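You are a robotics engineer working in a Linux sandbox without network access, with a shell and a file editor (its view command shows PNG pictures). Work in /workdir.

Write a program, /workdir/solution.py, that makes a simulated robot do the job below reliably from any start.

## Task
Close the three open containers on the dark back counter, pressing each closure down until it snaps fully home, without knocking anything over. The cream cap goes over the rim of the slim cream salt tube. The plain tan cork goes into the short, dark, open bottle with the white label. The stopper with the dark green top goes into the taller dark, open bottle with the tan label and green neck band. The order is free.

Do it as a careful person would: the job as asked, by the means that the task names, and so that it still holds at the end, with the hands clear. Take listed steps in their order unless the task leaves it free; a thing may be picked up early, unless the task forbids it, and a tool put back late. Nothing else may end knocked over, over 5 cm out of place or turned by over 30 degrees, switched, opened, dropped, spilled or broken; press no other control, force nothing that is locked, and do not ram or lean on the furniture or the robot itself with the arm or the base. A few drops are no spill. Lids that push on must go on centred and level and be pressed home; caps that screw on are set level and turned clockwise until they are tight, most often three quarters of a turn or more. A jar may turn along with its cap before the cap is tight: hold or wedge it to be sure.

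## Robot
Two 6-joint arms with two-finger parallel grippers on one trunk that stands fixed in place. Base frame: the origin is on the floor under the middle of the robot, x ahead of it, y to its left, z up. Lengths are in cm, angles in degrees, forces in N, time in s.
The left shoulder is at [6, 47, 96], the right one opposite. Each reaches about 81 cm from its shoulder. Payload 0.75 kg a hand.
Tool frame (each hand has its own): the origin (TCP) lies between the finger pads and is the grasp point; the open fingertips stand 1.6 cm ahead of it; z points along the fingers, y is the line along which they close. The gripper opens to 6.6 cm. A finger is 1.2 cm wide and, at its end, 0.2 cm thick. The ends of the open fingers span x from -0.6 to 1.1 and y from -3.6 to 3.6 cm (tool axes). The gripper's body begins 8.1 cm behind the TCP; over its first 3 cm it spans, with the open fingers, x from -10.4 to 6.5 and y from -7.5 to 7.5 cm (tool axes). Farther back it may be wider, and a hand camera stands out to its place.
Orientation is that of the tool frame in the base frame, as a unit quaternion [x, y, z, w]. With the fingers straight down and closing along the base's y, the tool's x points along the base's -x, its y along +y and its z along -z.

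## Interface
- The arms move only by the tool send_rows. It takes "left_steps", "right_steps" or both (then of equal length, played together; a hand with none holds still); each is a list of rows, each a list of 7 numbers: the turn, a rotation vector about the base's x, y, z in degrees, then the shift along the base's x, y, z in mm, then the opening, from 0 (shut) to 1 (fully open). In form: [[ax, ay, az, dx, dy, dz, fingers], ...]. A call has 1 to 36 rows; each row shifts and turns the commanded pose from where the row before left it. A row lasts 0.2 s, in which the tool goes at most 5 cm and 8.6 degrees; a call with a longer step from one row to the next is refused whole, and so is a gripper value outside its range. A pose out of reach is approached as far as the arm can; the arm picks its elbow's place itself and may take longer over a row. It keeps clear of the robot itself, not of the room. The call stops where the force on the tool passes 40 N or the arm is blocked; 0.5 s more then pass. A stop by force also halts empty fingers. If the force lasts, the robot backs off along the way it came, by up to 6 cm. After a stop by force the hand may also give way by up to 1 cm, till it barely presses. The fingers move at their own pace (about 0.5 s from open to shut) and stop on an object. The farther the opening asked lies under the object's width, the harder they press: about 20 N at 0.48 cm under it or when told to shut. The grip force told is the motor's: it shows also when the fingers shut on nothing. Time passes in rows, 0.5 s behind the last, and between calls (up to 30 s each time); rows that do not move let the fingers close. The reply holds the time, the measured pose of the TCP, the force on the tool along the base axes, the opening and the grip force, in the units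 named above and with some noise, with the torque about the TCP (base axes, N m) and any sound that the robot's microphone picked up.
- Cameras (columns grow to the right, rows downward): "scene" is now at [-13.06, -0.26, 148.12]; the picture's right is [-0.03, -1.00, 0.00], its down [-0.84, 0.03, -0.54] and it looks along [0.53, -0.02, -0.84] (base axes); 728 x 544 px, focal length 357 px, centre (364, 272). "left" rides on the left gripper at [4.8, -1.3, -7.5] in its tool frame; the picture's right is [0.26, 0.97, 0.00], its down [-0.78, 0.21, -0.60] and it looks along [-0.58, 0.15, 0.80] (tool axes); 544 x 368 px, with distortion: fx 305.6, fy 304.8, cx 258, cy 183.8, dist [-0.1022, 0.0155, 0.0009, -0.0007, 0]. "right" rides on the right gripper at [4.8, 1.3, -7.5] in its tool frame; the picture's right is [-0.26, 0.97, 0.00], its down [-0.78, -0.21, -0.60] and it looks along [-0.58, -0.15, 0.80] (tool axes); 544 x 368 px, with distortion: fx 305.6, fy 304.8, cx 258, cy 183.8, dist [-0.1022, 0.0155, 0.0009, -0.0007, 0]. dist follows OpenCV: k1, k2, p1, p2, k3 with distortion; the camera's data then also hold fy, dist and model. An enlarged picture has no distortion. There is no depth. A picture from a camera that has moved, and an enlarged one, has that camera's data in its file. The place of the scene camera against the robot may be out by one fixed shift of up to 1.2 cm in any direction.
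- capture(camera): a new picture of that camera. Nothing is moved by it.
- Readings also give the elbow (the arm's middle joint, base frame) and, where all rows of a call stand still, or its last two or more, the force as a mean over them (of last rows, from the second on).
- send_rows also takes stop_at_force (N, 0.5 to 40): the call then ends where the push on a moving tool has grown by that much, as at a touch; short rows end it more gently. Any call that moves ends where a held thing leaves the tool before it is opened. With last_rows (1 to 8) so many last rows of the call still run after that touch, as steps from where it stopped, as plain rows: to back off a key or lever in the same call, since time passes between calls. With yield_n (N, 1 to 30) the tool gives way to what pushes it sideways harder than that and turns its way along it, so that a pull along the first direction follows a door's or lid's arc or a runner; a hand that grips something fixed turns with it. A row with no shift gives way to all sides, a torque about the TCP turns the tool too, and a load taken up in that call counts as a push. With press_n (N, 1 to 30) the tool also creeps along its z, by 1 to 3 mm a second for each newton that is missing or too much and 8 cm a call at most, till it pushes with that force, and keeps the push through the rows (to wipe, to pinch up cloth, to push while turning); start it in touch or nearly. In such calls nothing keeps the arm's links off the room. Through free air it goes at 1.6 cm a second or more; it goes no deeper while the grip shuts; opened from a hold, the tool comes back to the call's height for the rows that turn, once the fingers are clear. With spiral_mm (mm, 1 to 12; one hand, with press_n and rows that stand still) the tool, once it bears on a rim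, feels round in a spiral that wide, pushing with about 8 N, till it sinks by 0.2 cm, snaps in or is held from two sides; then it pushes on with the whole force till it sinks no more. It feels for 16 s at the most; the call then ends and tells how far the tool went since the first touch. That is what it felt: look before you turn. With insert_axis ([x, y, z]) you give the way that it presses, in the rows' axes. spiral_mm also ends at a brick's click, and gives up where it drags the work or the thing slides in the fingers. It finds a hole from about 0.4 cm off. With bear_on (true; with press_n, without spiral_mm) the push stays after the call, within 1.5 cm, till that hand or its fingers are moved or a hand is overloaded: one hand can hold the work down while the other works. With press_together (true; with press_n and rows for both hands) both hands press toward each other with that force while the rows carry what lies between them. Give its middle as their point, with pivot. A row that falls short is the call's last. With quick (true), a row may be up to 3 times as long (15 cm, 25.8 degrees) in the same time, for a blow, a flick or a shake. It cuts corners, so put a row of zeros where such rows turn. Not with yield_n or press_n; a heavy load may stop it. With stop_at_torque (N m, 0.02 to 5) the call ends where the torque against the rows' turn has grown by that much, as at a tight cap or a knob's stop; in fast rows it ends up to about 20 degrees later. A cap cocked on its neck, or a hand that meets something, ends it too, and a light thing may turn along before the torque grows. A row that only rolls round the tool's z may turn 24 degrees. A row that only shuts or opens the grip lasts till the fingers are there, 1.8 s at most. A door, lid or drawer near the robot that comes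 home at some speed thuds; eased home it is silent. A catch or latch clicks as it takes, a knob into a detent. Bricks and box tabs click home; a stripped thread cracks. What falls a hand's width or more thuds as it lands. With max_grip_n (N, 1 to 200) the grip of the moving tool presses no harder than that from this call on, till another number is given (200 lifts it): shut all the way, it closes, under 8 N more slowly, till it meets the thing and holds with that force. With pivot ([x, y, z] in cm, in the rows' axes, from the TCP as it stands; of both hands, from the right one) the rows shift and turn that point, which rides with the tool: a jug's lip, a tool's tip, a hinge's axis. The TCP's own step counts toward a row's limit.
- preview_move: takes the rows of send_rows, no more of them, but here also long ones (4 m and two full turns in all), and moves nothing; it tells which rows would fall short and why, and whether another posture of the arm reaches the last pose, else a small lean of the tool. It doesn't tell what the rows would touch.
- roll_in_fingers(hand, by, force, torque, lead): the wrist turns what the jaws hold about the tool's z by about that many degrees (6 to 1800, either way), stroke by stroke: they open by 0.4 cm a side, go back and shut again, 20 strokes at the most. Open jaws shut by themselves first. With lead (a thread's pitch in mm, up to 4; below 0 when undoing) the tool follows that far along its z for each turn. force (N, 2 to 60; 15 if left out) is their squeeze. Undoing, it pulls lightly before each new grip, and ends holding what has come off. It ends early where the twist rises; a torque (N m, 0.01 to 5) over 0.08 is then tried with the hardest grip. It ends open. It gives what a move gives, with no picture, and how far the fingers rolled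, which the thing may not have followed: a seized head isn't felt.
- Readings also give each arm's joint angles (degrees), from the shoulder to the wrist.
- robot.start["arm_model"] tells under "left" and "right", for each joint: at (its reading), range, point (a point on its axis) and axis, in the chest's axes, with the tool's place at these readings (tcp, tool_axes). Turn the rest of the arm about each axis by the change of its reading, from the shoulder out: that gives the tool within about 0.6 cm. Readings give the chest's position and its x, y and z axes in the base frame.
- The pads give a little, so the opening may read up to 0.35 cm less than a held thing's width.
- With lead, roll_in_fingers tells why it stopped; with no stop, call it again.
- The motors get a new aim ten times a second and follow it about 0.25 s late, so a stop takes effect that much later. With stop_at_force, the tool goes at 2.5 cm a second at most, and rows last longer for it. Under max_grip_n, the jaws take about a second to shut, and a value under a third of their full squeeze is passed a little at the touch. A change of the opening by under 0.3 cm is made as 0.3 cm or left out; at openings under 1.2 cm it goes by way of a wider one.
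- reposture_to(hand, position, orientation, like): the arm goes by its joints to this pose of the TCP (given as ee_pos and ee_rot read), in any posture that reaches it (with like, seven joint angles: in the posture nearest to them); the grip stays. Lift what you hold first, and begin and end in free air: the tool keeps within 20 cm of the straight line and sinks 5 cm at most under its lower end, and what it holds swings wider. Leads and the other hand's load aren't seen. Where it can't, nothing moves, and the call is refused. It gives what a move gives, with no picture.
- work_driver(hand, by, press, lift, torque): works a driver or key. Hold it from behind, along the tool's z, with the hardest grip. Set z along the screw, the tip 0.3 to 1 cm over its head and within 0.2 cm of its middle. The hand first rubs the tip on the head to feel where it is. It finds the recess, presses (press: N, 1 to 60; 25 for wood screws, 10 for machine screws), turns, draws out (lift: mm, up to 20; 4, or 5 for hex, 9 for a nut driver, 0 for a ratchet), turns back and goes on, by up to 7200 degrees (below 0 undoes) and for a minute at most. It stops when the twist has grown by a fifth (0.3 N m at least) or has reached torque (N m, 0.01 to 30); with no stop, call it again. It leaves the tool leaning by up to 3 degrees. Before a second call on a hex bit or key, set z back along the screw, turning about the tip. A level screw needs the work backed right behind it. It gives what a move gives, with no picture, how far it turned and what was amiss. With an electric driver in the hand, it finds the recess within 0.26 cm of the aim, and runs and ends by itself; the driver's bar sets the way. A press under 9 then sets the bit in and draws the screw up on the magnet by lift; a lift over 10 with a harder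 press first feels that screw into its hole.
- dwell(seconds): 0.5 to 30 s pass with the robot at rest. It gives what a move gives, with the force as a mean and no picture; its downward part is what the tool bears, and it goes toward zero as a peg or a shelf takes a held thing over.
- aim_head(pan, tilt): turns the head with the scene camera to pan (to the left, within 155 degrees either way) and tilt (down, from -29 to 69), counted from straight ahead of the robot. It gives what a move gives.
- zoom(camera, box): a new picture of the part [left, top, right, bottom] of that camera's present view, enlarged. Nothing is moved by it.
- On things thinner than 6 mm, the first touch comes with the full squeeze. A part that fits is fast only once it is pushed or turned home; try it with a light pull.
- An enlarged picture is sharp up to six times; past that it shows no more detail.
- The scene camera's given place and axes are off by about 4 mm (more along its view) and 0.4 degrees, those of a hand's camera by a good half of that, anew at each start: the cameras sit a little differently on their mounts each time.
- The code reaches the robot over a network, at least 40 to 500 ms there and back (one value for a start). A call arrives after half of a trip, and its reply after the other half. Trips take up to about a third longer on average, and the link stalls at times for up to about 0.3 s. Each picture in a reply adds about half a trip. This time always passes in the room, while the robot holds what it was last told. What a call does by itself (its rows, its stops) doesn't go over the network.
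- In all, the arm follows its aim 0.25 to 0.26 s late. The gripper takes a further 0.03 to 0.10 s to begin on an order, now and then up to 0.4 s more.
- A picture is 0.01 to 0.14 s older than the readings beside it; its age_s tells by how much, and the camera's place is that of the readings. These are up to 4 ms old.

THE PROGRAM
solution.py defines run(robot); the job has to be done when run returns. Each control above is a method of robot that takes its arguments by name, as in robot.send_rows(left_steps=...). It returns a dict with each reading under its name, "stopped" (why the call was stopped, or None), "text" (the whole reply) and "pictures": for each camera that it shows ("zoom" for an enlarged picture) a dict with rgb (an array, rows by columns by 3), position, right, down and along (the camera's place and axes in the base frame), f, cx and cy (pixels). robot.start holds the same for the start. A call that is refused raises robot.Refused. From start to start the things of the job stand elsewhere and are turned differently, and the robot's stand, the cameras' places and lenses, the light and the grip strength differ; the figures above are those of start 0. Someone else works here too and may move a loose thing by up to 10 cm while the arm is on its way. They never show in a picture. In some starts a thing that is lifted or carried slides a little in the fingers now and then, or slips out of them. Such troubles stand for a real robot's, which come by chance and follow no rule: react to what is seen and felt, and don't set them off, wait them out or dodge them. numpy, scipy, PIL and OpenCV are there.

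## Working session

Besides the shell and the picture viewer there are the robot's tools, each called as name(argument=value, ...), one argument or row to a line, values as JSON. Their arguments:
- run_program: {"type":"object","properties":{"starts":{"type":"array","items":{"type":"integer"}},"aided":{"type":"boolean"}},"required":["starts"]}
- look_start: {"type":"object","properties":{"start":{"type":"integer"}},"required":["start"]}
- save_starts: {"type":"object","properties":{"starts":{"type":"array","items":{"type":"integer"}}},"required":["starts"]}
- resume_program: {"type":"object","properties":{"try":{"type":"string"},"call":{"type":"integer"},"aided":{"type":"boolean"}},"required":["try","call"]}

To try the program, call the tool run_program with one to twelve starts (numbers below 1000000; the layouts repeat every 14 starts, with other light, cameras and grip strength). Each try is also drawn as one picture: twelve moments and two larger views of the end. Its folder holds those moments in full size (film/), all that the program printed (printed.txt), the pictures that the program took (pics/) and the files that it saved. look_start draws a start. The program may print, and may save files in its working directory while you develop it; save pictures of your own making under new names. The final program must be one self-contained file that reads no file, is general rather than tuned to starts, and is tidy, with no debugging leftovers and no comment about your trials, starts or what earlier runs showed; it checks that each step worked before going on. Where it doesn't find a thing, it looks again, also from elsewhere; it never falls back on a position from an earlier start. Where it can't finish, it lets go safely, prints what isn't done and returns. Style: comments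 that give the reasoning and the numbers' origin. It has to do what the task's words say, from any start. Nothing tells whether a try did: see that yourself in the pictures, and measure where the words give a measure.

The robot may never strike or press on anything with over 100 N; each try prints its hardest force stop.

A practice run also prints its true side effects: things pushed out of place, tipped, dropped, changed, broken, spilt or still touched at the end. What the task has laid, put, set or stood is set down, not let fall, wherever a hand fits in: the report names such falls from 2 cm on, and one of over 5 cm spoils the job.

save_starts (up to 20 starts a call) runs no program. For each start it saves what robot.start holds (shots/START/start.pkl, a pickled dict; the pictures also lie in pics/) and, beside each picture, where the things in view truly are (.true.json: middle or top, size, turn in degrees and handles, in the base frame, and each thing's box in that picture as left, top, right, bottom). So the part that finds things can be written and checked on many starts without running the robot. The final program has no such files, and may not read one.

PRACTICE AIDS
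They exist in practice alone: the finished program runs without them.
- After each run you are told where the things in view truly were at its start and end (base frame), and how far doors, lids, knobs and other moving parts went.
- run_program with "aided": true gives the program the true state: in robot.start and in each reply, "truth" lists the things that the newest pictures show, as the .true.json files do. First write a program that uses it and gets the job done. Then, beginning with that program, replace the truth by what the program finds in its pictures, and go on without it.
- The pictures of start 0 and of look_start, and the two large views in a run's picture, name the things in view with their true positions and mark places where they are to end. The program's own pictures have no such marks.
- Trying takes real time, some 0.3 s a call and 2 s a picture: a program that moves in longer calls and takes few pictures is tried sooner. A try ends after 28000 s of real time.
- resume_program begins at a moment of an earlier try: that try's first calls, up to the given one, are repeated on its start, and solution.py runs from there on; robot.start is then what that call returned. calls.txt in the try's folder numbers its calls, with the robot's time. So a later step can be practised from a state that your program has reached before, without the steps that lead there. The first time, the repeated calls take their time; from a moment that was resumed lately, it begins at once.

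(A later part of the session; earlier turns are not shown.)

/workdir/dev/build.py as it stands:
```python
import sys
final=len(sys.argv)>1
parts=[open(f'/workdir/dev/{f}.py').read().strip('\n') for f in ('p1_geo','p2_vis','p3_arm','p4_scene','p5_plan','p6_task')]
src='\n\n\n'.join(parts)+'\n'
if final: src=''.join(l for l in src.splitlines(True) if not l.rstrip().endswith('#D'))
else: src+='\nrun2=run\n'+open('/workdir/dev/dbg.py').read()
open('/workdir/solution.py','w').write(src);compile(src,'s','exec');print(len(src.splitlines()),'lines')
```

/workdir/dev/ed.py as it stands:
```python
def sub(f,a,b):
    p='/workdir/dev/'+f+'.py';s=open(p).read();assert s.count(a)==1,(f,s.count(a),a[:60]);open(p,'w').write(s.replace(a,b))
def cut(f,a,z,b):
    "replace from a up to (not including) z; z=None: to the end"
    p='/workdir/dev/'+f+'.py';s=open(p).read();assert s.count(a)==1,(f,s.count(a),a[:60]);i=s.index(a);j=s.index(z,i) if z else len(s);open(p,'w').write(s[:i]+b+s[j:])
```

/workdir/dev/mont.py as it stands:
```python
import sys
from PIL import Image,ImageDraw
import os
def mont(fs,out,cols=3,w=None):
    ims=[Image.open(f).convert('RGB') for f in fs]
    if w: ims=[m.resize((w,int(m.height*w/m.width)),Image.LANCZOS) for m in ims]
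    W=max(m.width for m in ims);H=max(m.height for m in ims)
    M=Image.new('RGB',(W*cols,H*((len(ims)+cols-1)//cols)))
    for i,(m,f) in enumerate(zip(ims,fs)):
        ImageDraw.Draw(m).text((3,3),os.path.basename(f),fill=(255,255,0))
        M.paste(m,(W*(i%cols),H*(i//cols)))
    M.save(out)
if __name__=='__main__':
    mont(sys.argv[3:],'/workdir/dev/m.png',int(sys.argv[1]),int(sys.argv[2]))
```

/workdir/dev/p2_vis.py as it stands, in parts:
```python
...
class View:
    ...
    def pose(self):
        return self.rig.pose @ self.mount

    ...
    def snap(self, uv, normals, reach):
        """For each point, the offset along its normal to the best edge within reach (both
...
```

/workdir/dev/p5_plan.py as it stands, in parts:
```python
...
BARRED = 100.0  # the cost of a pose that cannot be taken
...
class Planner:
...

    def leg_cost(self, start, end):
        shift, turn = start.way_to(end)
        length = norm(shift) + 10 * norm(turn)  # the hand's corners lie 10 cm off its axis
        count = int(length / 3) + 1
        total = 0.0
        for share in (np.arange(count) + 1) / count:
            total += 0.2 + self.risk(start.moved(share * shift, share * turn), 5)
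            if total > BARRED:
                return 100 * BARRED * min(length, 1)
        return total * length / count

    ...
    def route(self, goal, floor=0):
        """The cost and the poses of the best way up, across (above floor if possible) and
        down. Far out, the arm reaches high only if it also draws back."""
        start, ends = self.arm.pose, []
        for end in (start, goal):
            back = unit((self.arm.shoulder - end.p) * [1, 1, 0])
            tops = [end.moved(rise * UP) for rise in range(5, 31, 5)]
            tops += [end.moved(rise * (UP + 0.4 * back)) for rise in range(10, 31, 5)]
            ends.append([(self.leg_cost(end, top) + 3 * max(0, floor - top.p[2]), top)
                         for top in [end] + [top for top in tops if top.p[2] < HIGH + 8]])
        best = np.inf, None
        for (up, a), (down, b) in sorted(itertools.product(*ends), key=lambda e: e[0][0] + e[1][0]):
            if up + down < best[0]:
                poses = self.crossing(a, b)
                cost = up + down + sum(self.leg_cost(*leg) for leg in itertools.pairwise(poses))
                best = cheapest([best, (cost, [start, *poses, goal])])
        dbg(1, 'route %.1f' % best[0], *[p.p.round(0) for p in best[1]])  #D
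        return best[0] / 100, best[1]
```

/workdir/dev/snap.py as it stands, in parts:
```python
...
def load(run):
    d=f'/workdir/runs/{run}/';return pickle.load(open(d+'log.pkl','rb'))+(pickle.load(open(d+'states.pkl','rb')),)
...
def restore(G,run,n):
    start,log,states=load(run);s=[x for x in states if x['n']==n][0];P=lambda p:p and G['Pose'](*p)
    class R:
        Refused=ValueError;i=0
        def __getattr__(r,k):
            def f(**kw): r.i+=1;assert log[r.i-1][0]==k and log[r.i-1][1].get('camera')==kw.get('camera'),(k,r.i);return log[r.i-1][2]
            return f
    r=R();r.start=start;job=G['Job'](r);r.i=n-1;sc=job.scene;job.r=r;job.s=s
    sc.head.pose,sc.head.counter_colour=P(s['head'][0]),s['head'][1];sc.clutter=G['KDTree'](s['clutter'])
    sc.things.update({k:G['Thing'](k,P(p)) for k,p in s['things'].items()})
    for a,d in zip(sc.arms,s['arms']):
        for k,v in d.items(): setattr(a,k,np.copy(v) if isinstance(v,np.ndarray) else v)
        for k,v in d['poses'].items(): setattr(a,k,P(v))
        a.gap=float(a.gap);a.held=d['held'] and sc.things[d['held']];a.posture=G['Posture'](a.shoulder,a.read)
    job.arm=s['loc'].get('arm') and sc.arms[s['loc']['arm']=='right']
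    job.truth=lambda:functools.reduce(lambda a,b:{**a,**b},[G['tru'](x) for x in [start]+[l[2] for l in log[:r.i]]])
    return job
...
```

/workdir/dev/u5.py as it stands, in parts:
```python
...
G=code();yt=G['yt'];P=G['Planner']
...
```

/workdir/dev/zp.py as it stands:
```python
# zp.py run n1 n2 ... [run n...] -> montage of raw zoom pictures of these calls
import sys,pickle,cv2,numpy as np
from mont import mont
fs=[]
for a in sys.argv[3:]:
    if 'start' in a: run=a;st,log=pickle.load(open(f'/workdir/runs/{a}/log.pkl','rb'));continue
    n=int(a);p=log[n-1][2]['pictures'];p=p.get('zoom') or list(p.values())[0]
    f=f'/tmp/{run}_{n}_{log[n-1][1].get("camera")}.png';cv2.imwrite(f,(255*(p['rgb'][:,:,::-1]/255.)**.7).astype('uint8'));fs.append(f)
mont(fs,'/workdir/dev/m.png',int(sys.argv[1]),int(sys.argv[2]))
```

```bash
        low = arm.pose.local(min(closure.skin(), key=lambda point: point[2]))
        arm.lower(low, goal.world(low) - UP, 1.0, 0.0)
        self.let_go(arm, closure)

    # Closing a container

    def fit_mouth(self, arm, container, near, far, reach):
        """Fit the held closure against its container in a view of the hand and one of the
        head. Tells whether both bear the result out."""
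        scene, closure = self.scene, arm.held
        scene.fit(near, closure, reach, slack(0.2, 2))
        scene.fit(far, container, reach, play(container))
        arm.learn()
        for span in reach, 0.25:
            # The glass has outlines within its outline, so from the hand alone it fits at more
            # than one distance. Hence all shifts of the hand are tried on both views together.
            shifts = cube(span, 0.08)
            scores = -0.03 * norm(shifts / span) ** 2
            for view, thing, sign in (near, container, -1), (far, closure, 1):
                sight = scene.sight(view, thing)
                if len(sight.points):
                    scores += scan(sight, sign * shifts, 0.06) * ramp(len(sight.points), 5, 50)
            arm.pose = arm.pose.moved(shifts[scores.argmax()])
            arm.carry()
            sights = [scene.sight(v, t) for v in (near, far) for t in (container, closure)]
            refine(sights, {arm: slack(0.2, 0.7), closure: slack(0.2, 2),
                            container: slack([0.1, 0.1, 0], 0)}, 0.12)
            arm.learn()
        self.last = sights  #D
        dbg(1, 'mouth', *['%.2f/%d' % (s.support(), len(s.points)) for s in sights], 'st', closure.pose.p - container.top, 'lean%.1f' % closure.lean, 'grip', arm.grip.p, 'err', arm.shift_error); shot('mh', near, sights); shot('ms', far, sights)  #D
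        # A closure shows over 0.8 of its outline; the faint glass, over 0.55.
        return (sights[0].support() > 0.45 and sights[1].support() > 0.7
                and (sights[3].support() > 0.7 or len(sights[3].points) < 25))

    def sight_mouth(self, arm, container, reach):
        middle = (container.top + arm.held.middle) / 2
        radius = 2.7 + norm(container.top - middle)
        views = arm.look(middle, radius), self.scene.head.look(middle, radius + 1)
        if not any(self.fit_mouth(arm, container, *views, r) for r in (reach, 1.2)):
            raise Setback(f"the {arm.held.name} is not clearly seen over its container")

    def enter(self, arm):
        """Get the held closure started on its container. The fit has 0.5 mm of play and the
        hand strays by as much, so it may land on the rim. Sliding it from there would tip the
        container along, so it is lifted and aimed again."""
        name = arm.held.name
        axes = self.approach(arm, name, Planner.best_place).R
        container = self.things[PAIRS[name]]
        self.sight_grip(arm)
        self.sight_mouth(arm, container, 1.2)
        arm.go(arm.above(upright_pose(arm.grip, axes, container.top), 2.8), 1.0)
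        self.sight_mouth(arm, container, 0.8)
        arm.go_on(arm.above(upright_pose(arm.grip, axes, container.top), 1.5))
        arm.lower(arm.grip.p, container.top, 0.15, 0.8)
        for _ in range(5):
            self.sight_mouth(arm, container, 0.5)
            if arm.held.lean > 6:  # it has turned in the fingers, and would jam
                break
            if self.scene.depth(name) > STARTED or arm.drop_in(arm.grip.p, container.top):
                self.sight_mouth(arm, container, 0.5)
                off = norm((arm.held.pose.p - container.top)[:2])
                if self.scene.depth(name) > STARTED and off < 0.3:
                    dbg(0, 'IN', name)  #D
                    return
                break
            dbg(0, 'RIM', name)  #D
        raise Setback(f"the {name} would not go on")

    def put_on(self, arm, name):
        self.pick(arm, name, Planner.best_pick)
        closure = arm.held
        for _ in range(4):
            if self.attempt(self.enter, arm) or self.link.snapped:
                self.attempt(arm.press, arm.grip.p, HOME - self.scene.depth(name) + 0.5)
                dbg(0, 'PRESSED', name, self.link.snapped, '%.2f' % self.scene.depth(name))  #D
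                self.let_go(arm, closure)
            if not arm.held:
                return
            self.rise(arm)

    def recover(self, arm, name):
        """Stand a fallen closure up; one on its head gets as far as its side."""
        self.pick(arm, name, Planner.best_recovery)
        self.put_down(arm)

    def push(self, arm, name):
        """Press a closure home with the shut fingertips: a tight one slides in a grip."""
        axes = self.approach(arm, name, Planner.best_push).R
        closure = self.things[name]
        self.sight_closure(arm, closure)
        arm.go(arm.above(push_pose(closure, axes), 2.8), 1.0)
        self.sight_closure(arm, closure)
        arm.lower(PUSHER, closure.top, 0.15, 1.0)
        self.sight_closure(arm, closure)
        arm.set_gap(0)
        arm.lower(PUSHER, closure.top, 0.1, 0.3)
        if norm((arm.pose.world(PUSHER) - closure.top)[:2]) > 0.5:
            raise Setback(f"the fingers are not over the {name}")
        arm.press(PUSHER, HOME - self.scene.depth(name) + 1.2)
        dbg(0, 'PRESSED', name, self.link.snapped, '%.2f' % (self.things[PAIRS[name]].top[2] + closure.shape.height - arm.pose.world(PUSHER)[2]))  #D

    def advance(self, name):
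        """Take the next step with this closure, by the hand that is better placed for it."""
        if name not in self.things or PAIRS[name] not in self.things:
            raise Setback(f"the {name} or its container is not in sight")
        ways = [(Planner.best_pick, self.put_on), (Planner.best_recovery, self.recover)]
        if self.scene.depth(name) > STARTED:
            ways = [(Planner.best_push, self.push)]
        for best, step in ways:
            cost, arm = cheapest((best(Planner(self.scene, arm, name))[0], arm)
                                 for arm in self.scene.arms if not arm.held)
            if cost < BARRED:
                return step(arm, name)
        raise Setback(f"neither hand can get at the {name}")

    def tidy(self):
        """Leave both hands empty and drawn back, and the scene freshly seen."""
        for _ in range(4):
            for arm in self.scene.arms:
                if arm.held and self.attempt(self.rise, arm):
                    self.attempt(self.put_down, arm)
            if self.attempt(self.survey) and not any(arm.held for arm in self.scene.arms):
                return

    def work(self):
        """Each closure gets 8 rounds; a fall on its head uses three, and a push one more."""
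        rounds = dict.fromkeys(PAIRS, 8)
        if not self.attempt(self.begin):
            self.attempt(self.begin)
        while names := [name for name in self.still_open() if rounds[name] > 0]:
            name = max(names, key=rounds.get)
            rounds[name] -= 1 if name in self.things else 3
            self.link.snapped = False
            self.attempt(self.advance, name)
            if self.link.snapped:
                self.snapped.add(name)
            self.tidy()


def run(robot):
    job = Job(robot)
    job.work()
    for name in job.still_open():
        print(f"Not done: the {name} is not snapped home on its container.")
    if not job.still_open():
        print("All three closures have snapped home.")
E
python3 - <<'E'
from ed import *
import snap
sub('dbg','s.T=tru(robot.start);s.n=0','s.T=tru(robot.start);s.n=0;s.scene=None;s.states=[]')
sub('dbg','            s.n+=1\n',"            s.n+=1\n            if n=='zoom': s.states.append(state(s.scene,s.n))\n")
sub('dbg',"open('log.pkl','wb'))","open('log.pkl','wb'));pickle.dump(s.states,open('states.pkl','wb'))")
open('dbg.py','a').write(snap.STATE.replace('st[2:10]','st[3:14]'))
sub('snap',"G['shots']=[]","G['shots']=[];G['ROBOT']=lambda:0")
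E
cat > rep.py <<'E'
# one-paragraph digest of each try of a run
import sys,re,glob,numpy as np
V=lambda s:np.array(s.split(),float)
for d in sorted(glob.glob(f'/workdir/runs/{sys.argv[1]}_*'),key=lambda x:int(x.split('start')[1])):
    o=[];F=0;dr=0
    for l in open(d+'/dbg.txt'):
        n=re.match(r'\s*\[(\d+)\]',l)
        if not n: continue
        n=n[1];w=l.split()[1:];a=re.findall(r'\[([^]]*)\]',l)
        if not w: continue
        if w[0] in('PICK','PUSH','RECOVERY'): o.append(f'\n  [{n}] {w[0][:4] if w[0]!="PICK" else ""} {w[1]} {w[2][0]} {w[3]} {w[4]}');F=dr=0
        elif w[0] in('PLACE','REST'): o.append('->'+'rest'*(w[0]=='REST')+w[4])
        elif w[0]=='RIM': o.append('r')
        elif w[0]=='BLOCKED': o.append('b'+w[1])
        elif w[0]=='IN': o.append('IN');F=dr=0
        elif w[0]=='held' and (s:=np.linalg.norm(V(a[1])-V(a[3])))>.2: o.append('slid%.1f[%s]'%(s,n))
        elif w[0]=='route' and float(w[1])>60: o.append('route%s[%s]'%(w[1],n))
        elif w[0]=='press': F=max(F,V(a[2])[2]);dr=max(dr,np.hypot(*V(a[1])[:2]))
        elif w[0]=='PRESSED': o.append('%s F%.0f dr%.2f d%s'%('SNAP' if w[2]=='True' else 'nosnap',F,dr,w[3]))
        elif w[0]=='doubt': o.append(f'?{w[1]}[{n}]')
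        elif w[0].isupper(): o.append(f'<[{n}] '+' '.join(w[w[0]=='SETBACK':])[:70]+'>')
        elif w[0]=='#':
            t=re.sub(r"'stops so far[^']*'|'heard: snap'",'',' '.join(w[2:]))
            if len(t)>6: o.append(f'#[{n}]'+t[:60])
    print(d.split('/')[-1],'calls',n,open(d+'/printed.txt').read().strip().split('\n')[-1][:50],' '.join(o))
E
python3 build.py; cat > u5.py <<'E'
# planner + find + on-container checks on snapshots
from snap import *
import time
G=code();yt=G['yt'];P=G['Planner']
for run in sys.argv[1:]:
    S=load(run)[2];n=[s['n'] for s in S if 'watch' in s['stack']][0];j=restore(G,run,n);sc=j.scene;o=run[4:]
    for a in sc.arms: a.pose=j.park_pose(a);a.posture=G['Posture'](a.shoulder,a.pose)
    for name in G['PAIRS']:
        t=time.time();c,g,a=min(((*P(sc,a,name).best_pick(),a) for a in sc.arms),key=lambda x:x[0]);p0=a.pose;r1=P(sc,a,name).route(G['stand_off'](g))
        a.held=sc.things[name];a.grip=g.inv()@a.held.pose;a.pose=g.moved([0,0,5]);p=P(sc,a,name);c2,g2=p.best_place();r2=p.route(G['stand_off'](g2));c3,g3=p.best_rest()
        o+='\n  %s %s %.1f %s r%.0f -> %.1f %s blind%s r%.0f/%d rest %.1f %s t%.0f'%(name,a.name[0],c,yt(g.R),100*r1[0],c2,yt(g2.R),p.blindness(g2,p.container,p.container.top),100*r2[0],len(r2[1]),c3,yt(g3.R),time.time()-t);a.held=None;a.pose=p0
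    print(o);L=[]
    G['dbg']=lambda l,*a:L.append(' '.join(map(str,a[1:4])))
    for s in S:
        if 'find_on_container' in s['stack'] and len(L)<7:
            j=restore(G,run,s['n']);v=j.scene.head.look(np.zeros(3),1);j.r.i-=1
            name=min(G['PAIRS'],key=lambda k:np.linalg.norm(v.project(j.things[G['PAIRS'][k]].top)-v.size/2));r=j.scene.find_on_container(name);L[-1]+='YN'[not r]
    print('  ',*L,sep='|');G['dbg']=lambda *a:0
E
python3 u5.py 017_start{2,3,8,10}
```

```text
1708 linesTraceback (most recent call last):
  File "/workdir/dev/u5.py", line 11, in <module>
    o+='\n  %s %s %.1f %s r%.0f -> %.1f %s blind%s r%.0f/%d rest %.1f %s t%.0f'%(name,a.name[0],c,yt(g.R),100*r1[0],c2,yt(g2.R),p.blindness(g2,p.container,p.container.top),100*r2[0],len(r2[1]),c3,yt(g3.R),time.time()-t);a.held=None;a.pose=p0
                                                                                                                                                                                                       ^^^^
AttributeError: 'NoneType' object has no attribute 'R'
```

```bash
cd /workdir/dev; python3 - <<'E'
from ed import *
sub('snap',"    for a,d in zip(sc.arms","    sc.spots={k:sc.things[k].pose.p for k in G['PAIRS'] if k in sc.things and sc.things[k].pose.p[2]<75}\n    for a,d in zip(sc.arms")
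sub('p5_plan','return 100 * BARRED * min(length, 1)\n        return total * length / count','return BARRED * min(length, 1)\n        return total / count * length / 100')
sub('p5_plan','    def leg_cost(self, start, end):\n','    def leg_cost(self, start, end):\n        """The mean risk, taken every 3 cm, times the length in metres."""\n')
sub('p5_plan','3 * max(0, floor','0.03 * max(0, floor')
sub('p5_plan',"'route %.1f' % best[0]","'route %.1f' % (100 * best[0])")
sub('p5_plan','return best[0] / 100, best[1]','return best')
E
python3 build.py; python3 u5.py 017_start{2,3,8,10}
```

```text
1709 lines
start2
  cork l 1.9 -60/10 r7 -> 1.4 -72/10 blind[0.0, 0.25] r8/4 rest 0.9 36/11 t1
  stopper l 2.6 -24/30 r8 -> 2.2 -84/30 blind[0.0, 0.25] r10/4 rest 0.6 -12/29 t1
  cap l 2.6 0/20 r8 -> 2.3 -168/20 blind[0.0, 0.125] r19/4 rest 1.8 0/20 t2
  |cork 0.90 0.98 [ 0.   -0.01  1.55]Y|stopper 0.10 0.28 [ 0.   -0.04  3.06]N|cap 0.29 0.23 [ 0.02 -0.08  2.24]N|cork 0.91 0.98 [ 0.   -0.01  1.56]Y|cap 0.29 0.26 [ 0.02 -0.09  2.24]N|cork 0.92 1.00 [ 0.   -0.01  1.55]Y|cap 0.29 0.23 [ 0.02 -0.08  2.24]N
start3
  cork l 2.6 168/20 r29 -> 1.3 -156/20 blind[0.0, 0.0] r23/4 rest 1.3 168/20 t1
  stopper r 2.0 84/20 r8 -> 1.7 72/20 blind[0.0, 0.25] r11/4 rest 0.7 84/20 t1
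  cap r 2.6 0/20 r10 -> 2.2 84/20 blind[0.0, 0.5] r10/4 rest 2.7 0/20 t2
  |cork 0.10 0.53 [ 0.01 -0.    2.85]N|stopper 0.20 0.33 [-0.02 -0.06  3.03]N|cap 0.32 0.25 [-0.   -0.11  2.21]N|cork 0.10 0.59 [ 0.01 -0.    2.81]N|stopper 0.76 0.78 [-0.01 -0.01  1.52]Y|cap 0.35 0.25 [0.01 0.13 2.2 ]N|cork 0.10 0.57 [ 0.01 -0.    2.82]N
start8
  cork l 4.9 72/20 r19 -> 2.1 -60/20 blind[0.0, 0.375] r33/4 rest 5.2 72/20 t1
  stopper r 2.5 144/10 r27 -> 1.2 132/10 blind[0.0, 0.125] r27/4 rest 2.7 144/11 t1
  cap l 2.1 -156/20 r15 -> 1.4 -168/20 blind[0.0, 0.125] r7/4 rest 0.9 -156/20 t2
  |cork 0.92 0.94 [-0.   0.   1.6]Y|stopper 0.11 0.52 [-0.03 -0.13  1.62]N|cap 0.28 0.41 [0.   0.04 2.29]N|cork 0.91 0.95 [-0.   -0.    1.61]Y|stopper 0.11 0.47 [-0.03 -0.13  1.63]N|cap 0.31 0.31 [0.   0.05 2.29]N|cork 0.91 0.95 [-0.   -0.    1.61]Y
start10
  cork l 2.5 36/20 r12 -> 2.0 -60/20 blind[0.0, 0.375] r15/4 rest 0.5 36/20 t2
  stopper r 2.7 -168/20 r28 -> 1.3 156/20 blind[0.0, 0.0] r25/4 rest 1.5 -168/20 t1
  cap r 3.8 60/10 r9 -> 3.6 72/10 blind[0.0, 0.5] r14/4 rest 0.4 60/11 t2
  |cork 0.91 0.95 [-0.    0.    1.55]Y|stopper 0.16 0.15 [-0.02 -0.08  3.61]N|cap 0.32 0.29 [-0.02 -0.08  2.24]N|cork 0.91 0.94 [-0.    0.    1.55]Y|cap 0.31 0.26 [-0.02 -0.07  2.24]N|cork 0.91 0.94 [-0.    0.    1.56]Y|stopper 0.71 0.85 [-0.    0.    1.59]Y
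```

run_program(
  starts=[2,3,6,8,10,4],
  aided=true,
)

```text
start 2: the program ran to its end; ended at 316 s after 288 calls; force stops 0; side effects: none; picture: runs/018_start2/film.png
truly, at the start (base frame, cm): salt tube middle [38.8, 9.7, 78.4], turned -39.0 degrees; gin bottle middle [33.4, 28.0, 82.1], turned 57.0 degrees; gin bottle middle [41.6, -2.8, 84.5], turned 65.0 degrees; syrup bottle cap middle [46.0, -14.0, 94.6], turned -98.0 degrees; gin bottle stopper middle [32.0, 0.0, 75.5], turned -90.0 degrees; tall ribbed glass middle [47.0, 27.6, 80.2], turned -46.0 degrees; salt tube cap middle [33.0, 8.0, 75.0], turned -90.0 degrees; syrup bottle middle [46.0, -14.0, 84.6], turned -98.0 degrees; gin bottle stopper middle [31.0, 16.0, 75.5], turned -90.0 degrees; ribbed glass middle [47.0, 36.0, 78.4], turned -57.0 degrees; tall ribbed glass middle [55.5, 34.8, 80.2], turned -13.0 degrees; ribbed glass middle [55.5, 26.4, 78.4], turned -2.0 degrees; ribbed glass middle [47.0, 44.0, 78.4], turned -68.0 degrees; ribbed glass middle [55.5, 18.1, 78.4], turned 9.0 degrees; vermouth bottle cap middle [53.5, -30.6, 106.2], turned -97.0 degrees; snack dish middle [60.0, 1.3, 79.6], turned -90.0 degrees
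truly, at the end (base frame, cm): salt tube middle [38.5, 9.9, 78.4], turned -39.0 degrees; gin bottle middle [33.4, 28.0, 82.1], turned 57.0 degrees; gin bottle middle [41.6, -2.8, 84.5], turned 65.0 degrees; gin bottle stopper middle [33.4, 28.0, 90.1], turned -78.0 degrees; wine cooler door middle [45.8, -40.1, 97.5], turned to 0.0 degrees (shut 0.0, open 88.0); syrup bottle cap middle [46.0, -14.0, 94.6], turned -98.0 degrees; vermouth bottle cap middle [53.5, -30.6, 106.2], turned -97.0 degrees; gin bottle stopper middle [41.6, -2.8, 95.0], turned -139.0 degrees; salt tube cap middle [38.5, 9.9, 82.1], turned 125.0 degrees; tall ribbed glass middle [47.0, 27.6, 80.2], turned -46.0 degrees; white aperitif bottle cap middle [54.0, -45.8, 106.7], turned -106.0 degrees; vermouth bottle middle [53.5, -30.6, 92.7], turned -97.0 degrees; ribbed glass middle [47.0, 36.0, 78.4], turned -57.0 degrees; syrup bottle middle [46.0, -14.0, 84.6], turned -98.0 degrees; ball scoop middle [58.4, -36.4, 122.3], turned -145.0 degrees; vermouth bottle cap middle [53.5, -53.0, 105.1], turned -109.0 degrees
truly, parts that move: wine cooler door turns from 0 (shut) to 88 (open) degrees: 0 at the start, 0 to 0 on the way, 0 at the end; middle drawer slides from 0 (shut) to 360 (open) mm: 0 at the start, 0 to 0 on the way, 0 at the end
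All three closures have snapped home.

start 3: the program ran to its end; ended at 763 s after 632 calls; force stops 4, the hardest at 59 N; side effects: none; picture: runs/018_start3/film.png
truly, at the start (base frame, cm): salt tube middle [43.1, -2.8, 78.4], turned -124.0 degrees; gin bottle middle [32.1, 15.5, 82.1], turned 134.0 degrees; gin bottle middle [40.6, -27.5, 84.5], turned 83.0 degrees; syrup bottle cap middle [51.0, -24.0, 94.6], turned -98.0 degrees; syrup bottle middle [51.0, -24.0, 84.6], turned -98.0 degrees; gin bottle stopper middle [36.0, 6.0, 75.5], turned -90.0 degrees; gin bottle stopper middle [37.0, -10.0, 75.5], turned -90.0 degrees; wine cooler door middle [50.8, -50.1, 97.5], turned to 0.0 degrees (shut 0.0, open 88.0); salt tube cap middle [38.0, -2.0, 75.0], turned -90.0 degrees; vermouth bottle middle [58.5, -40.6, 92.7], turned -97.0 degrees; tall ribbed glass middle [52.0, 17.6, 80.2], turned -46.0 degrees; ribbed glass middle [52.0, 26.0, 78.4], turned -57.0 degrees; amaro bottle cap middle [75.0, -18.4, 102.9], turned -108.0 degrees; ball scoop middle [63.4, -46.4, 122.3], turned -145.0 degrees; white aperitif bottle cap middle [59.0, -55.8, 106.7], turned -106.0 degrees; ribbed glass middle [60.5, 8.1, 78.4], turned 9.0 degrees
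truly, at the end (base frame, cm): salt tube middle [42.9, -3.0, 78.4], turned -124.0 degrees; gin bottle middle [32.1, 15.5, 82.1], turned 134.0 degrees; gin bottle middle [40.6, -27.5, 84.5], turned 84.0 degrees; gin bottle stopper middle [40.6, -27.5, 95.0], turned -170.0 degrees; gin bottle stopper middle [32.1, 15.5, 90.1], turned -36.0 degrees; syrup bottle cap middle [51.0, -24.0, 94.6], turned -98.0 degrees; wine cooler door middle [50.8, -50.1, 97.5], turned to -0.0 degrees (shut 0.0, open 88.0); vermouth bottle cap middle [58.5, -40.6, 106.2], turned -97.0 degrees; syrup bottle middle [51.0, -24.0, 84.6], turned -98.0 degrees; salt tube cap middle [42.9, -3.0, 82.1], turned 30.0 degrees; ribbed glass middle [52.0, 26.0, 78.4], turned -57.0 degrees; tall ribbed glass middle [52.0, 17.6, 80.2], turned -46.0 degrees; ribbed glass middle [52.0, 34.0, 78.4], turned -68.0 degrees; tall ribbed glass middle [52.0, 42.5, 80.2], turned -79.0 degrees; vermouth bottle middle [58.5, -40.6, 92.7], turned -97.0 degrees; white aperitif bottle cap middle [59.0, -55.8, 106.7], turned -106.0 degrees
truly, parts that move: wine cooler door turns from 0 (shut) to 88 (open) degrees: 0 at the start, 0 to 0 on the way, -0 at the end; middle drawer slides from 0 (shut) to 360 (open) mm: 0 at the start, 0 to 0 on the way, 0 at the end
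Setback: the stopper would not go on
Setback: stopped in row 3 (right hand): the force on the tool passed its limit at 42 N (the readings are from after the stop); the commanded pose is now the measured one
Setback: stopped in row 4 (right hand): the force on the tool passed its limit at 48 N (the readings are from after the stop); the commanded pose is now the measured one
Setback: stopped in row 3 (right hand): the force on the tool passed its limit at 59 N (the readings are from after the stop); the commanded pose is now the measured one
Setback: stopped in row 3 (right hand): the force on the tool passed its limit at 40 N (the readings are from after the stop); the commanded pose is now the measured one
All three closures have snapped home.

start 6: the program ran to its end; ended at 547 s after 360 calls; force stops 0; side effects: none; picture: runs/018_start6/film.png
truly, at the start (base frame, cm): salt tube middle [33.1, -0.8, 78.4], turned -92.0 degrees; gin bottle middle [31.5, 17.8, 82.1], turned 143.0 degrees; gin bottle middle [32.3, -20.5, 84.5], turned 167.0 degrees; syrup bottle cap middle [51.0, -24.0, 94.6], turned -98.0 degrees; gin bottle stopper middle [37.0, -10.0, 75.5], turned -90.0 degrees; salt tube cap middle [38.0, -2.0, 75.0], turned -90.0 degrees; syrup bottle middle [51.0, -24.0, 84.6], turned -98.0 degrees; gin bottle stopper middle [36.0, 6.0, 75.5], turned -90.0 degrees; tall ribbed glass middle [52.0, 17.6, 80.2], turned -46.0 degrees; wine cooler door middle [50.8, -50.1, 97.5], turned to 0.0 degrees (shut 0.0, open 88.0); vermouth bottle middle [58.5, -40.6, 92.7], turned -97.0 degrees; snack dish middle [65.0, -8.6, 79.6], turned -90.0 degrees; snack dish middle [65.0, -8.6, 78.8], turned -90.0 degrees; amaro bottle cap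 middle [75.0, -18.4, 102.9], turned -108.0 degrees; snack dish middle [65.0, -8.6, 78.1], turned -90.0 degrees; ribbed glass middle [52.0, 26.0, 78.4], turned -57.0 degrees
truly, at the end (base frame, cm): salt tube middle [33.0, -1.0, 78.4], turned -93.0 degrees; gin bottle middle [31.5, 17.8, 82.1], turned 143.0 degrees; gin bottle middle [32.3, -20.5, 84.5], turned 167.0 degrees; gin bottle stopper middle [32.3, -20.5, 95.0], turned -67.0 degrees; gin bottle stopper middle [31.5, 17.8, 90.1], turned -114.0 degrees; syrup bottle cap middle [51.0, -24.0, 94.6], turned -98.0 degrees; salt tube cap middle [33.0, -1.0, 82.1], turned -92.0 degrees; wine cooler door middle [50.8, -50.1, 97.5], turned to 0.0 degrees (shut 0.0, open 88.0); vermouth bottle cap middle [58.5, -40.6, 106.2], turned -97.0 degrees; syrup bottle middle [51.0, -24.0, 84.6], turned -98.0 degrees; ribbed glass middle [52.0, 26.0, 78.4], turned -57.0 degrees; tall ribbed glass middle [52.0, 17.6, 80.2], turned -46.0 degrees; ribbed glass middle [52.0, 34.0, 78.4], turned -68.0 degrees; tall ribbed glass middle [52.0, 42.5, 80.2], turned -79.0 degrees; vermouth bottle middle [58.5, -40.6, 92.7], turned -97.0 degrees
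truly, parts that move: wine cooler door turns from 0 (shut) to 88 (open) degrees: 0 at the start, 0 to 0 on the way, 0 at the end; middle drawer slides from 0 (shut) to 360 (open) mm: 0 at the start, 0 to 0 on the way, 0 at the end
All three closures have snapped home.

start 8: the program ran to its end; ended at 311 s after 336 calls; force stops 0; side effects: none; picture: runs/018_start8/film.png
truly, at the start (base frame, cm): salt tube middle [31.8, 3.2, 78.4], turned -20.0 degrees; gin bottle middle [32.8, 22.3, 82.1], turned -174.0 degrees; gin bottle middle [40.1, -11.7, 84.5], turned 108.0 degrees; syrup bottle cap middle [51.0, -14.0, 94.6], turned -98.0 degrees; tall ribbed glass middle [52.0, 27.6, 80.2], turned -46.0 degrees; gin bottle stopper middle [36.0, 16.0, 75.5], turned -90.0 degrees; gin bottle stopper middle [37.0, 0.0, 75.5], turned -90.0 degrees; salt tube cap middle [38.0, 8.0, 75.0], turned -90.0 degrees; ribbed glass middle [52.0, 36.0, 78.4], turned -57.0 degrees; syrup bottle middle [51.0, -14.0, 84.6], turned -98.0 degrees; ribbed glass middle [60.5, 18.1, 78.4], turned 9.0 degrees; ribbed glass middle [60.5, 26.4, 78.4], turned -2.0 degrees; tall ribbed glass middle [60.5, 34.8, 80.2], turned -13.0 degrees; ribbed glass middle [52.0, 44.0, 78.4], turned -68.0 degrees; vermouth bottle cap middle [58.5, -30.6, 106.2], turned -97.0 degrees; tall ribbed glass middle [69.0, 17.4, 80.2], turned 64.0 degrees
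truly, at the end (base frame, cm): salt tube middle [31.6, 3.3, 78.4], turned -20.0 degrees; gin bottle middle [32.8, 22.3, 82.1], turned -174.0 degrees; gin bottle middle [40.1, -11.7, 84.5], turned 108.0 degrees; gin bottle stopper middle [32.8, 22.3, 90.1], turned 123.0 degrees; gin bottle stopper middle [40.1, -11.7, 95.0], turned -102.0 degrees; wine cooler door middle [50.8, -40.1, 97.5], turned to 0.0 degrees (shut 0.0, open 88.0); syrup bottle cap middle [51.0, -14.0, 94.6], turned -98.0 degrees; salt tube cap middle [31.6, 3.3, 82.1], turned -101.0 degrees; vermouth bottle cap middle [58.5, -30.6, 106.2], turned -97.0 degrees; tall ribbed glass middle [52.0, 27.6, 80.2], turned -46.0 degrees; ribbed glass middle [52.0, 36.0, 78.4], turned -57.0 degrees; white aperitif bottle cap middle [59.0, -45.8, 106.7], turned -106.0 degrees; vermouth bottle middle [58.5, -30.6, 92.7], turned -97.0 degrees; syrup bottle middle [51.0, -14.0, 84.6], turned -98.0 degrees; ribbed glass middle [52.0, 44.0, 78.4], turned -68.0 degrees; vermouth bottle cap middle [58.5, -53.0, 105.1], turned -109.0 degrees
truly, parts that move: wine cooler door turns from 0 (shut) to 88 (open) degrees: 0 at the start, 0 to 0 on the way, 0 at the end; middle drawer slides from 0 (shut) to 360 (open) mm: 0 at the start, 0 to 0 on the way, 0 at the end
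Setback: the stopper is not under the hand
All three closures have snapped home.

start 10: the program ran to its end; ended at 330 s after 308 calls; force stops 0; side effects: none; picture: runs/018_start10/film.png
truly, at the start (base frame, cm): salt tube middle [41.3, -15.1, 78.4], turned 152.0 degrees; gin bottle middle [31.7, 16.3, 82.1], turned 58.0 degrees; gin bottle middle [26.8, -18.4, 84.5], turned -20.0 degrees; syrup bottle cap middle [46.0, -24.0, 94.6], turned -98.0 degrees; gin bottle stopper middle [31.0, 6.0, 75.5], turned -90.0 degrees; salt tube cap middle [33.0, -2.0, 75.0], turned -90.0 degrees; vermouth bottle cap middle [53.5, -40.6, 106.2], turned -97.0 degrees; tall ribbed glass middle [47.0, 17.6, 80.2], turned -46.0 degrees; gin bottle stopper middle [32.0, -10.0, 75.5], turned -90.0 degrees; syrup bottle middle [46.0, -24.0, 84.6], turned -98.0 degrees; ribbed glass middle [55.5, 8.1, 78.4], turned 9.0 degrees; wine cooler door middle [45.8, -50.1, 97.5], turned to 0.0 degrees (shut 0.0, open 88.0); ribbed glass middle [47.0, 26.0, 78.4], turned -57.0 degrees; ribbed glass middle [55.5, 16.4, 78.4], turned -2.0 degrees; vermouth bottle middle [53.5, -40.6, 92.7], turned -97.0 degrees; amaro bottle cap middle [70.0, -18.4, 102.9], turned -108.0 degrees
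truly, at the end (base frame, cm): salt tube middle [41.1, -15.3, 78.4], turned 151.0 degrees; gin bottle middle [31.7, 16.3, 82.1], turned 58.0 degrees; gin bottle middle [26.8, -18.4, 84.5], turned -20.0 degrees; gin bottle stopper middle [26.8, -18.4, 95.0], turned 67.0 degrees; gin bottle stopper middle [31.7, 16.3, 90.1], turned 142.0 degrees; syrup bottle cap middle [46.0, -24.0, 94.6], turned -98.0 degrees; salt tube cap middle [41.1, -15.3, 82.1], turned -90.0 degrees; wine cooler door middle [45.8, -50.1, 97.5], turned to 0.0 degrees (shut 0.0, open 88.0); vermouth bottle cap middle [53.5, -40.6, 106.2], turned -97.0 degrees; syrup bottle middle [46.0, -24.0, 84.6], turned -98.0 degrees; tall ribbed glass middle [47.0, 17.6, 80.2], turned -46.0 degrees; ribbed glass middle [47.0, 26.0, 78.4], turned -57.0 degrees; ribbed glass middle [47.0, 34.0, 78.4], turned -68.0 degrees; tall ribbed glass middle [47.0, 42.5, 80.2], turned -79.0 degrees; vermouth bottle middle [53.5, -40.6, 92.7], turned -97.0 degrees; tall ribbed glass middle [55.5, 24.8, 80.2], turned -13.0 degrees
truly, parts that move: wine cooler door turns from 0 (shut) to 88 (open) degrees: 0 at the start, 0 to 0 on the way, 0 at the end
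All three closures have snapped home.

start 4: the program ran to its end; ended at 428 s after 430 calls; force stops 0; side effects: none; picture: runs/018_start4/film.png
truly, at the start (base frame, cm): salt tube middle [43.1, 1.5, 78.4], turned 103.0 degrees; gin bottle middle [33.5, 20.4, 82.1], turned 139.0 degrees; gin bottle middle [43.1, -8.6, 84.5], turned -175.0 degrees; syrup bottle cap middle [51.0, -19.0, 94.6], turned -98.0 degrees; gin bottle stopper middle [37.0, -5.0, 75.5], turned -90.0 degrees; salt tube cap middle [38.0, 3.0, 75.0], turned -90.0 degrees; gin bottle stopper middle [36.0, 11.0, 75.5], turned -90.0 degrees; tall ribbed glass middle [52.0, 22.6, 80.2], turned -46.0 degrees; syrup bottle middle [51.0, -19.0, 84.6], turned -98.0 degrees; ribbed glass middle [52.0, 31.0, 78.4], turned -57.0 degrees; ribbed glass middle [60.5, 13.1, 78.4], turned 9.0 degrees; vermouth bottle cap middle [58.5, -35.6, 106.2], turned -97.0 degrees; ribbed glass middle [60.5, 21.4, 78.4], turned -2.0 degrees; tall ribbed glass middle [60.5, 29.8, 80.2], turned -13.0 degrees; ribbed glass middle [52.0, 39.0, 78.4], turned -68.0 degrees
truly, at the end (base frame, cm): salt tube middle [42.7, 1.8, 78.4], turned 104.0 degrees; gin bottle middle [33.5, 20.4, 82.1], turned 139.0 degrees; gin bottle middle [43.1, -8.6, 84.5], turned -175.0 degrees; gin bottle stopper middle [33.5, 20.4, 90.1], turned 150.0 degrees; gin bottle stopper middle [43.1, -8.6, 95.0], turned -142.0 degrees; syrup bottle cap middle [51.0, -19.0, 94.6], turned -98.0 degrees; wine cooler door middle [50.8, -45.1, 97.5], turned to 0.0 degrees (shut 0.0, open 88.0); vermouth bottle cap middle [58.5, -35.6, 106.2], turned -97.0 degrees; tall ribbed glass middle [52.0, 22.6, 80.2], turned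 -46.0 degrees; ribbed glass middle [52.0, 31.0, 78.4], turned -57.0 degrees; syrup bottle middle [51.0, -19.0, 84.6], turned -98.0 degrees; salt tube cap middle [42.7, 1.8, 82.1], turned -146.0 degrees; ribbed glass middle [52.0, 39.0, 78.4], turned -68.0 degrees; vermouth bottle middle [58.5, -35.6, 92.7], turned -97.0 degrees; tall ribbed glass middle [52.0, 47.5, 80.2], turned -79.0 degrees; white aperitif bottle cap middle [59.0, -50.8, 106.7], turned -106.0 degrees
truly, parts that move: wine cooler door turns from 0 (shut) to 88 (open) degrees: 0 at the start, 0 to 0 on the way, 0 at the end; middle drawer slides from 0 (shut) to 360 (open) mm: 0 at the start, 0 to 0 on the way, 0 at the end
Setback: the stopper would not go on
All three closures have snapped home.
```

```bash
cd /workdir; python3 dev/rep.py 018
```

```text
018_start2 calls 288 All three closures have snapped home. 
  [13]  cork l 1.85 -60/10 ->-50/11 IN SNAP F16 dr0.15 d1.55 
  [97]  stopper l 2.63 -24/30 ->-74/30 IN SNAP F10 dr0.14 d1.52 
  [179]  cap l 2.42 -12/20 ->-159/21 r IN SNAP F16 dr0.21 d1.74
018_start3 calls 632 All three closures have snapped home. 
  [13]  cork l 2.60 168/20 ->-145/20 IN SNAP F26 dr0.11 d1.77 
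  [120]  stopper r 1.85 84/20 ->72/20 b1.7 b1.8 r b1.7 r b1.8 r b1.9 r b1.9 r <[243] the stopper would not go on> ->120/21 #[251][, 'stopped in row 3 (right hand): the force on the tool pas <[251] stopped in row 3 (right hand): the force on the tool passed its limit > ->120/21 #[252][, 'stopped in row 4 (right hand): the force on the tool pas <[252] stopped in row 4 (right hand): the force on the tool passed its limit > ->120/21 #[253][, 'stopped in row 3 (right hand): the force on the tool pas <[253] stopped in row 3 (right hand): the force on the tool passed its limit > ->rest96/20 b0.8 
  [293]  cap r 3.05 -12/20 ->105/20 slid0.4[339] r IN SNAP F13 dr0.12 d1.69 
  [405]  stopper r 2.53 48/10 ->-48/11 r r r r IN #[575][, 'stopped in row 3 (right hand): the force on the tool pas <[575] stopped in row 3 (right hand): the force on the tool passed its limit > nosnap F32 dr0.18 d1.27 
  [590] PUSH stopper r 2.22 12/35 SNAP F19 dr0.07 d1.48
018_start4 calls 430 All three closures have snapped home. 
  [13]  cork l 2.50 60/20 ->-48/21 IN SNAP F20 dr0.16 d1.55 
  [103]  stopper l 4.18 -24/40 ->-86/40 r r r r r <[273] the stopper would not go on> ->-72/40 r IN SNAP F9 dr0.13 d1.61 
  [343]  cap l 2.54 -36/20 ->-99/19 IN SNAP F21 dr0.15 d1.81
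018_start6 calls 360 All three closures have snapped home. 
  [13]  cork l 1.56 -108/10 ->-130/11 IN SNAP F15 dr0.17 d1.56 
  [103]  stopper r 2.16 108/10 ->138/10 IN SNAP F14 dr0.14 d1.46 
  [195]  cap r 2.60 132/20 ->136/20 r r IN SNAP F18 dr0.17 d1.68
018_start8 calls 336 All three closures have snapped home. 
  [13]  cork l 4.94 72/30 ->-73/33 slid0.2[62] r r IN SNAP F12 dr0.18 d1.59 
  [122]  stopper r 2.34 144/10 <[149] the stopper is not under the hand> 
  [163]  cap l 1.89 -144/20 ->-160/21 IN SNAP F16 dr0.23 d1.61 
  [245]  stopper r 3.33 144/10 ->136/11 IN SNAP F11 dr0.13 d1.52
018_start10 calls 308 All three closures have snapped home. 
  [13]  cork l 2.29 36/20 ->-85/21 IN SNAP F28 dr0.26 d1.56 
  [107]  stopper r 2.76 -72/20 slid0.3[146] ->85/22 IN SNAP F14 dr0.20 d1.51 
  [220]  cap r 3.79 72/10 ->80/11 IN SNAP F26 dr0.30 d1.71
```

```bash
cd /workdir; awk -F'[][]' '($2>=160 && $2<=182)||($2>=243 && $2<=256)' runs/018_start3/dbg.txt | cut -c1-170 | grep -v "#"; python3 - <<'E'
import pickle,numpy as np
st,log=pickle.load(open('runs/018_start3/log.pkl','rb'))
for i in [166,169,175,244,245,248,251,252,253]:
    n,k,r=log[i-1]
    print(i,n,r.get('right_ee_pos'),r.get('right_joint angles'),r.get('right_wrist_force'),r.get('right_wrist_torque'))
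E
cd dev; python3 zp.py 3 600 018_start3 164 249 250
```

```text
 [160] align right ['short 0.57', 'tube 0.70', 'cork 0.74', 'cap 0.62']
  [160] [-1.05 -0.3  -0.15] [-4.95  0.21 -5.1 ]
 [163] align right ['short 0.48', 'tube 0.74', 'cork 0.66', 'cap 0.79']
  [163] [-1.03 -0.52 -0.68] [-4.11 -0.58 -5.76]
 [166] align right ['cap 0.73']
  [166] [-1.04 -0.53 -0.66] [-4.06 -0.55 -5.81]
 [169] align right ['tall 0.52', 'cap 0.63']
  [169] [-0.97 -0.7  -0.61] [-3.87 -0.57 -6.62]
 [170] held 0.91 [0.81 0.01 3.25] [-0.34 -0.   -0.94] [ 0.82 -0.    3.25] [-0.35  0.   -0.94] 0.8 stopper[39.7, -30.1, 103.0]t1
 [172] mouth 0.69/238 0.89/131 0.90/429 1.00/97 st [-0.89 -2.56  6.45] lean1.1 grip [ 0.83 -0.    3.26] err [-0.91 -0.67 -0.61]
 [175] mouth 0.79/245 0.94/131 0.90/456 1.00/87 st [-0.05 -0.11  3.35] lean4.0 grip [0.82 0.   3.26] err [-0.97 -0.65 -0.61]
  [176] lower miss0.07 [ 0.02 -0.03  1.96] [-0.1 -2.7  9.5]
  [177] lower miss0.13 [ 0.09 -0.02  1.92] [-5.2 -2.6 13.9]
  [178] lower miss0.10 [ 0.06 -0.05  1.83] [-11.7  -6.3  12.5]
  [179] lower miss0.08 [ 0.02 -0.07  1.77] [-13.4  -6.6  15.8]
  [180] lower miss0.06 [ 0.01 -0.05  1.76] [-12.5  -6.9  21.8]
  [181] lower miss0.08 [ 0.02 -0.08  1.74] [-24.2 -11.3  20.1]
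  [182] lower miss0.10 [ 0.04 -0.08  1.73] [-22.2 -12.4  25. ]
[182] BLOCKED 1.7
[243] RIM stopper
[243] SETBACK the stopper would not go on
[244] PLACE stopper right 2.53 120/21
 [244] route 6.7 [ 40. -28. 106.] [ 40. -28. 111.] [ 41. -30. 109.] [ 41. -30. 104.]
 [247] align right ['tube 0.58', 'cap 0.70']
  [247] [-0.96 -0.63 -0.76] [-3.8  -0.53 -5.73]
 [250] align right ['cap 0.65']
  [250] [-0.98 -0.65 -0.74] [-3.76 -0.34 -5.81]
[251] SETBACK stopped in row 3 (right hand): the force on the tool passed its limit at 42 N (the readings are from after the stop); the commanded pose is now the measured
[251] PLACE stopper right 2.45 120/21
 [251] route 4.4 [ 39. -30. 111.] [ 39. -30. 111.] [ 41. -30. 109.] [ 41. -30. 104.]
[252] SETBACK stopped in row 4 (right hand): the force on the tool passed its limit at 48 N (the readings are from after the stop); the commanded pose is now the measured
[252] PLACE stopper right 2.42 120/21
 [252] route 4.3 [ 39. -31. 111.] [ 39. -31. 111.] [ 41. -30. 109.] [ 41. -30. 104.]
[253] SETBACK stopped in row 3 (right hand): the force on the tool passed its limit at 59 N (the readings are from after the stop); the commanded pose is now the measured
[253] REST stopper right 0.83 96/20
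 [253] route 11.8 [ 39. -31. 111.] [ 39. -31. 111.] [ 30. -20. 108.] [ 37. -13.  83.]
 [256] align right ['short 0.46', 'tube 0.65', 'cork 0.58', 'cap 0.68']
  [256] [-0.92 -0.84 -1.03] [-3.59 -0.6  -6.21]
166 zoom None None None None
169 zoom None None None None
175 zoom None None None None
244 send_rows [40.64, -27.63, 106.19] [19.5, -2.8, 0.0, 96.3, 20.6, 73.2, -48.2] [0.5, -1.1, -8.3] [0.21, -0.3, -0.08]
245 send_rows [40.4, -27.83, 111.64] [18.7, -2.4, 0.0, 85.6, 21.1, 84.0, -45.8] [-14.3, -2.5, -9.5] [-0.05, -0.35, -0.1]
248 send_rows [40.96, -28.91, 111.2] [15.0, 4.2, 0.0, 78.5, 25.2, 95.0, -72.1] [-21.0, -4.5, -11.5] [0.17, -0.75, -0.64]
251 send_rows [40.47, -29.42, 111.46] [14.5, 5.3, 0.0, 76.5, 25.2, 99.2, -73.8] [3.7, -0.3, 9.9] [-0.01, -0.68, -0.53]
252 send_rows [40.15, -30.43, 111.43] [13.5, 5.8, 0.0, 75.9, 24.5, 102.1, -80.7] [-4.2, -2.2, 7.4] [0.03, -0.94, -0.7]
253 send_rows [40.01, -30.54, 111.55] [13.3, 6.1, 0.0, 75.3, 24.9, 103.3, -81.4] [0.5, -1.3, 8.3] [0.01, -0.77, -0.55]Traceback (most recent call last):
  File "/workdir/dev/zp.py", line 7, in <module>
    n=int(a);p=log[n-1][2]['pictures'];p=p.get('zoom') or list(p.values())[0]
                                                          ~~~~~~~~~~~~~~~~^^^
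IndexError: list index out of range
```

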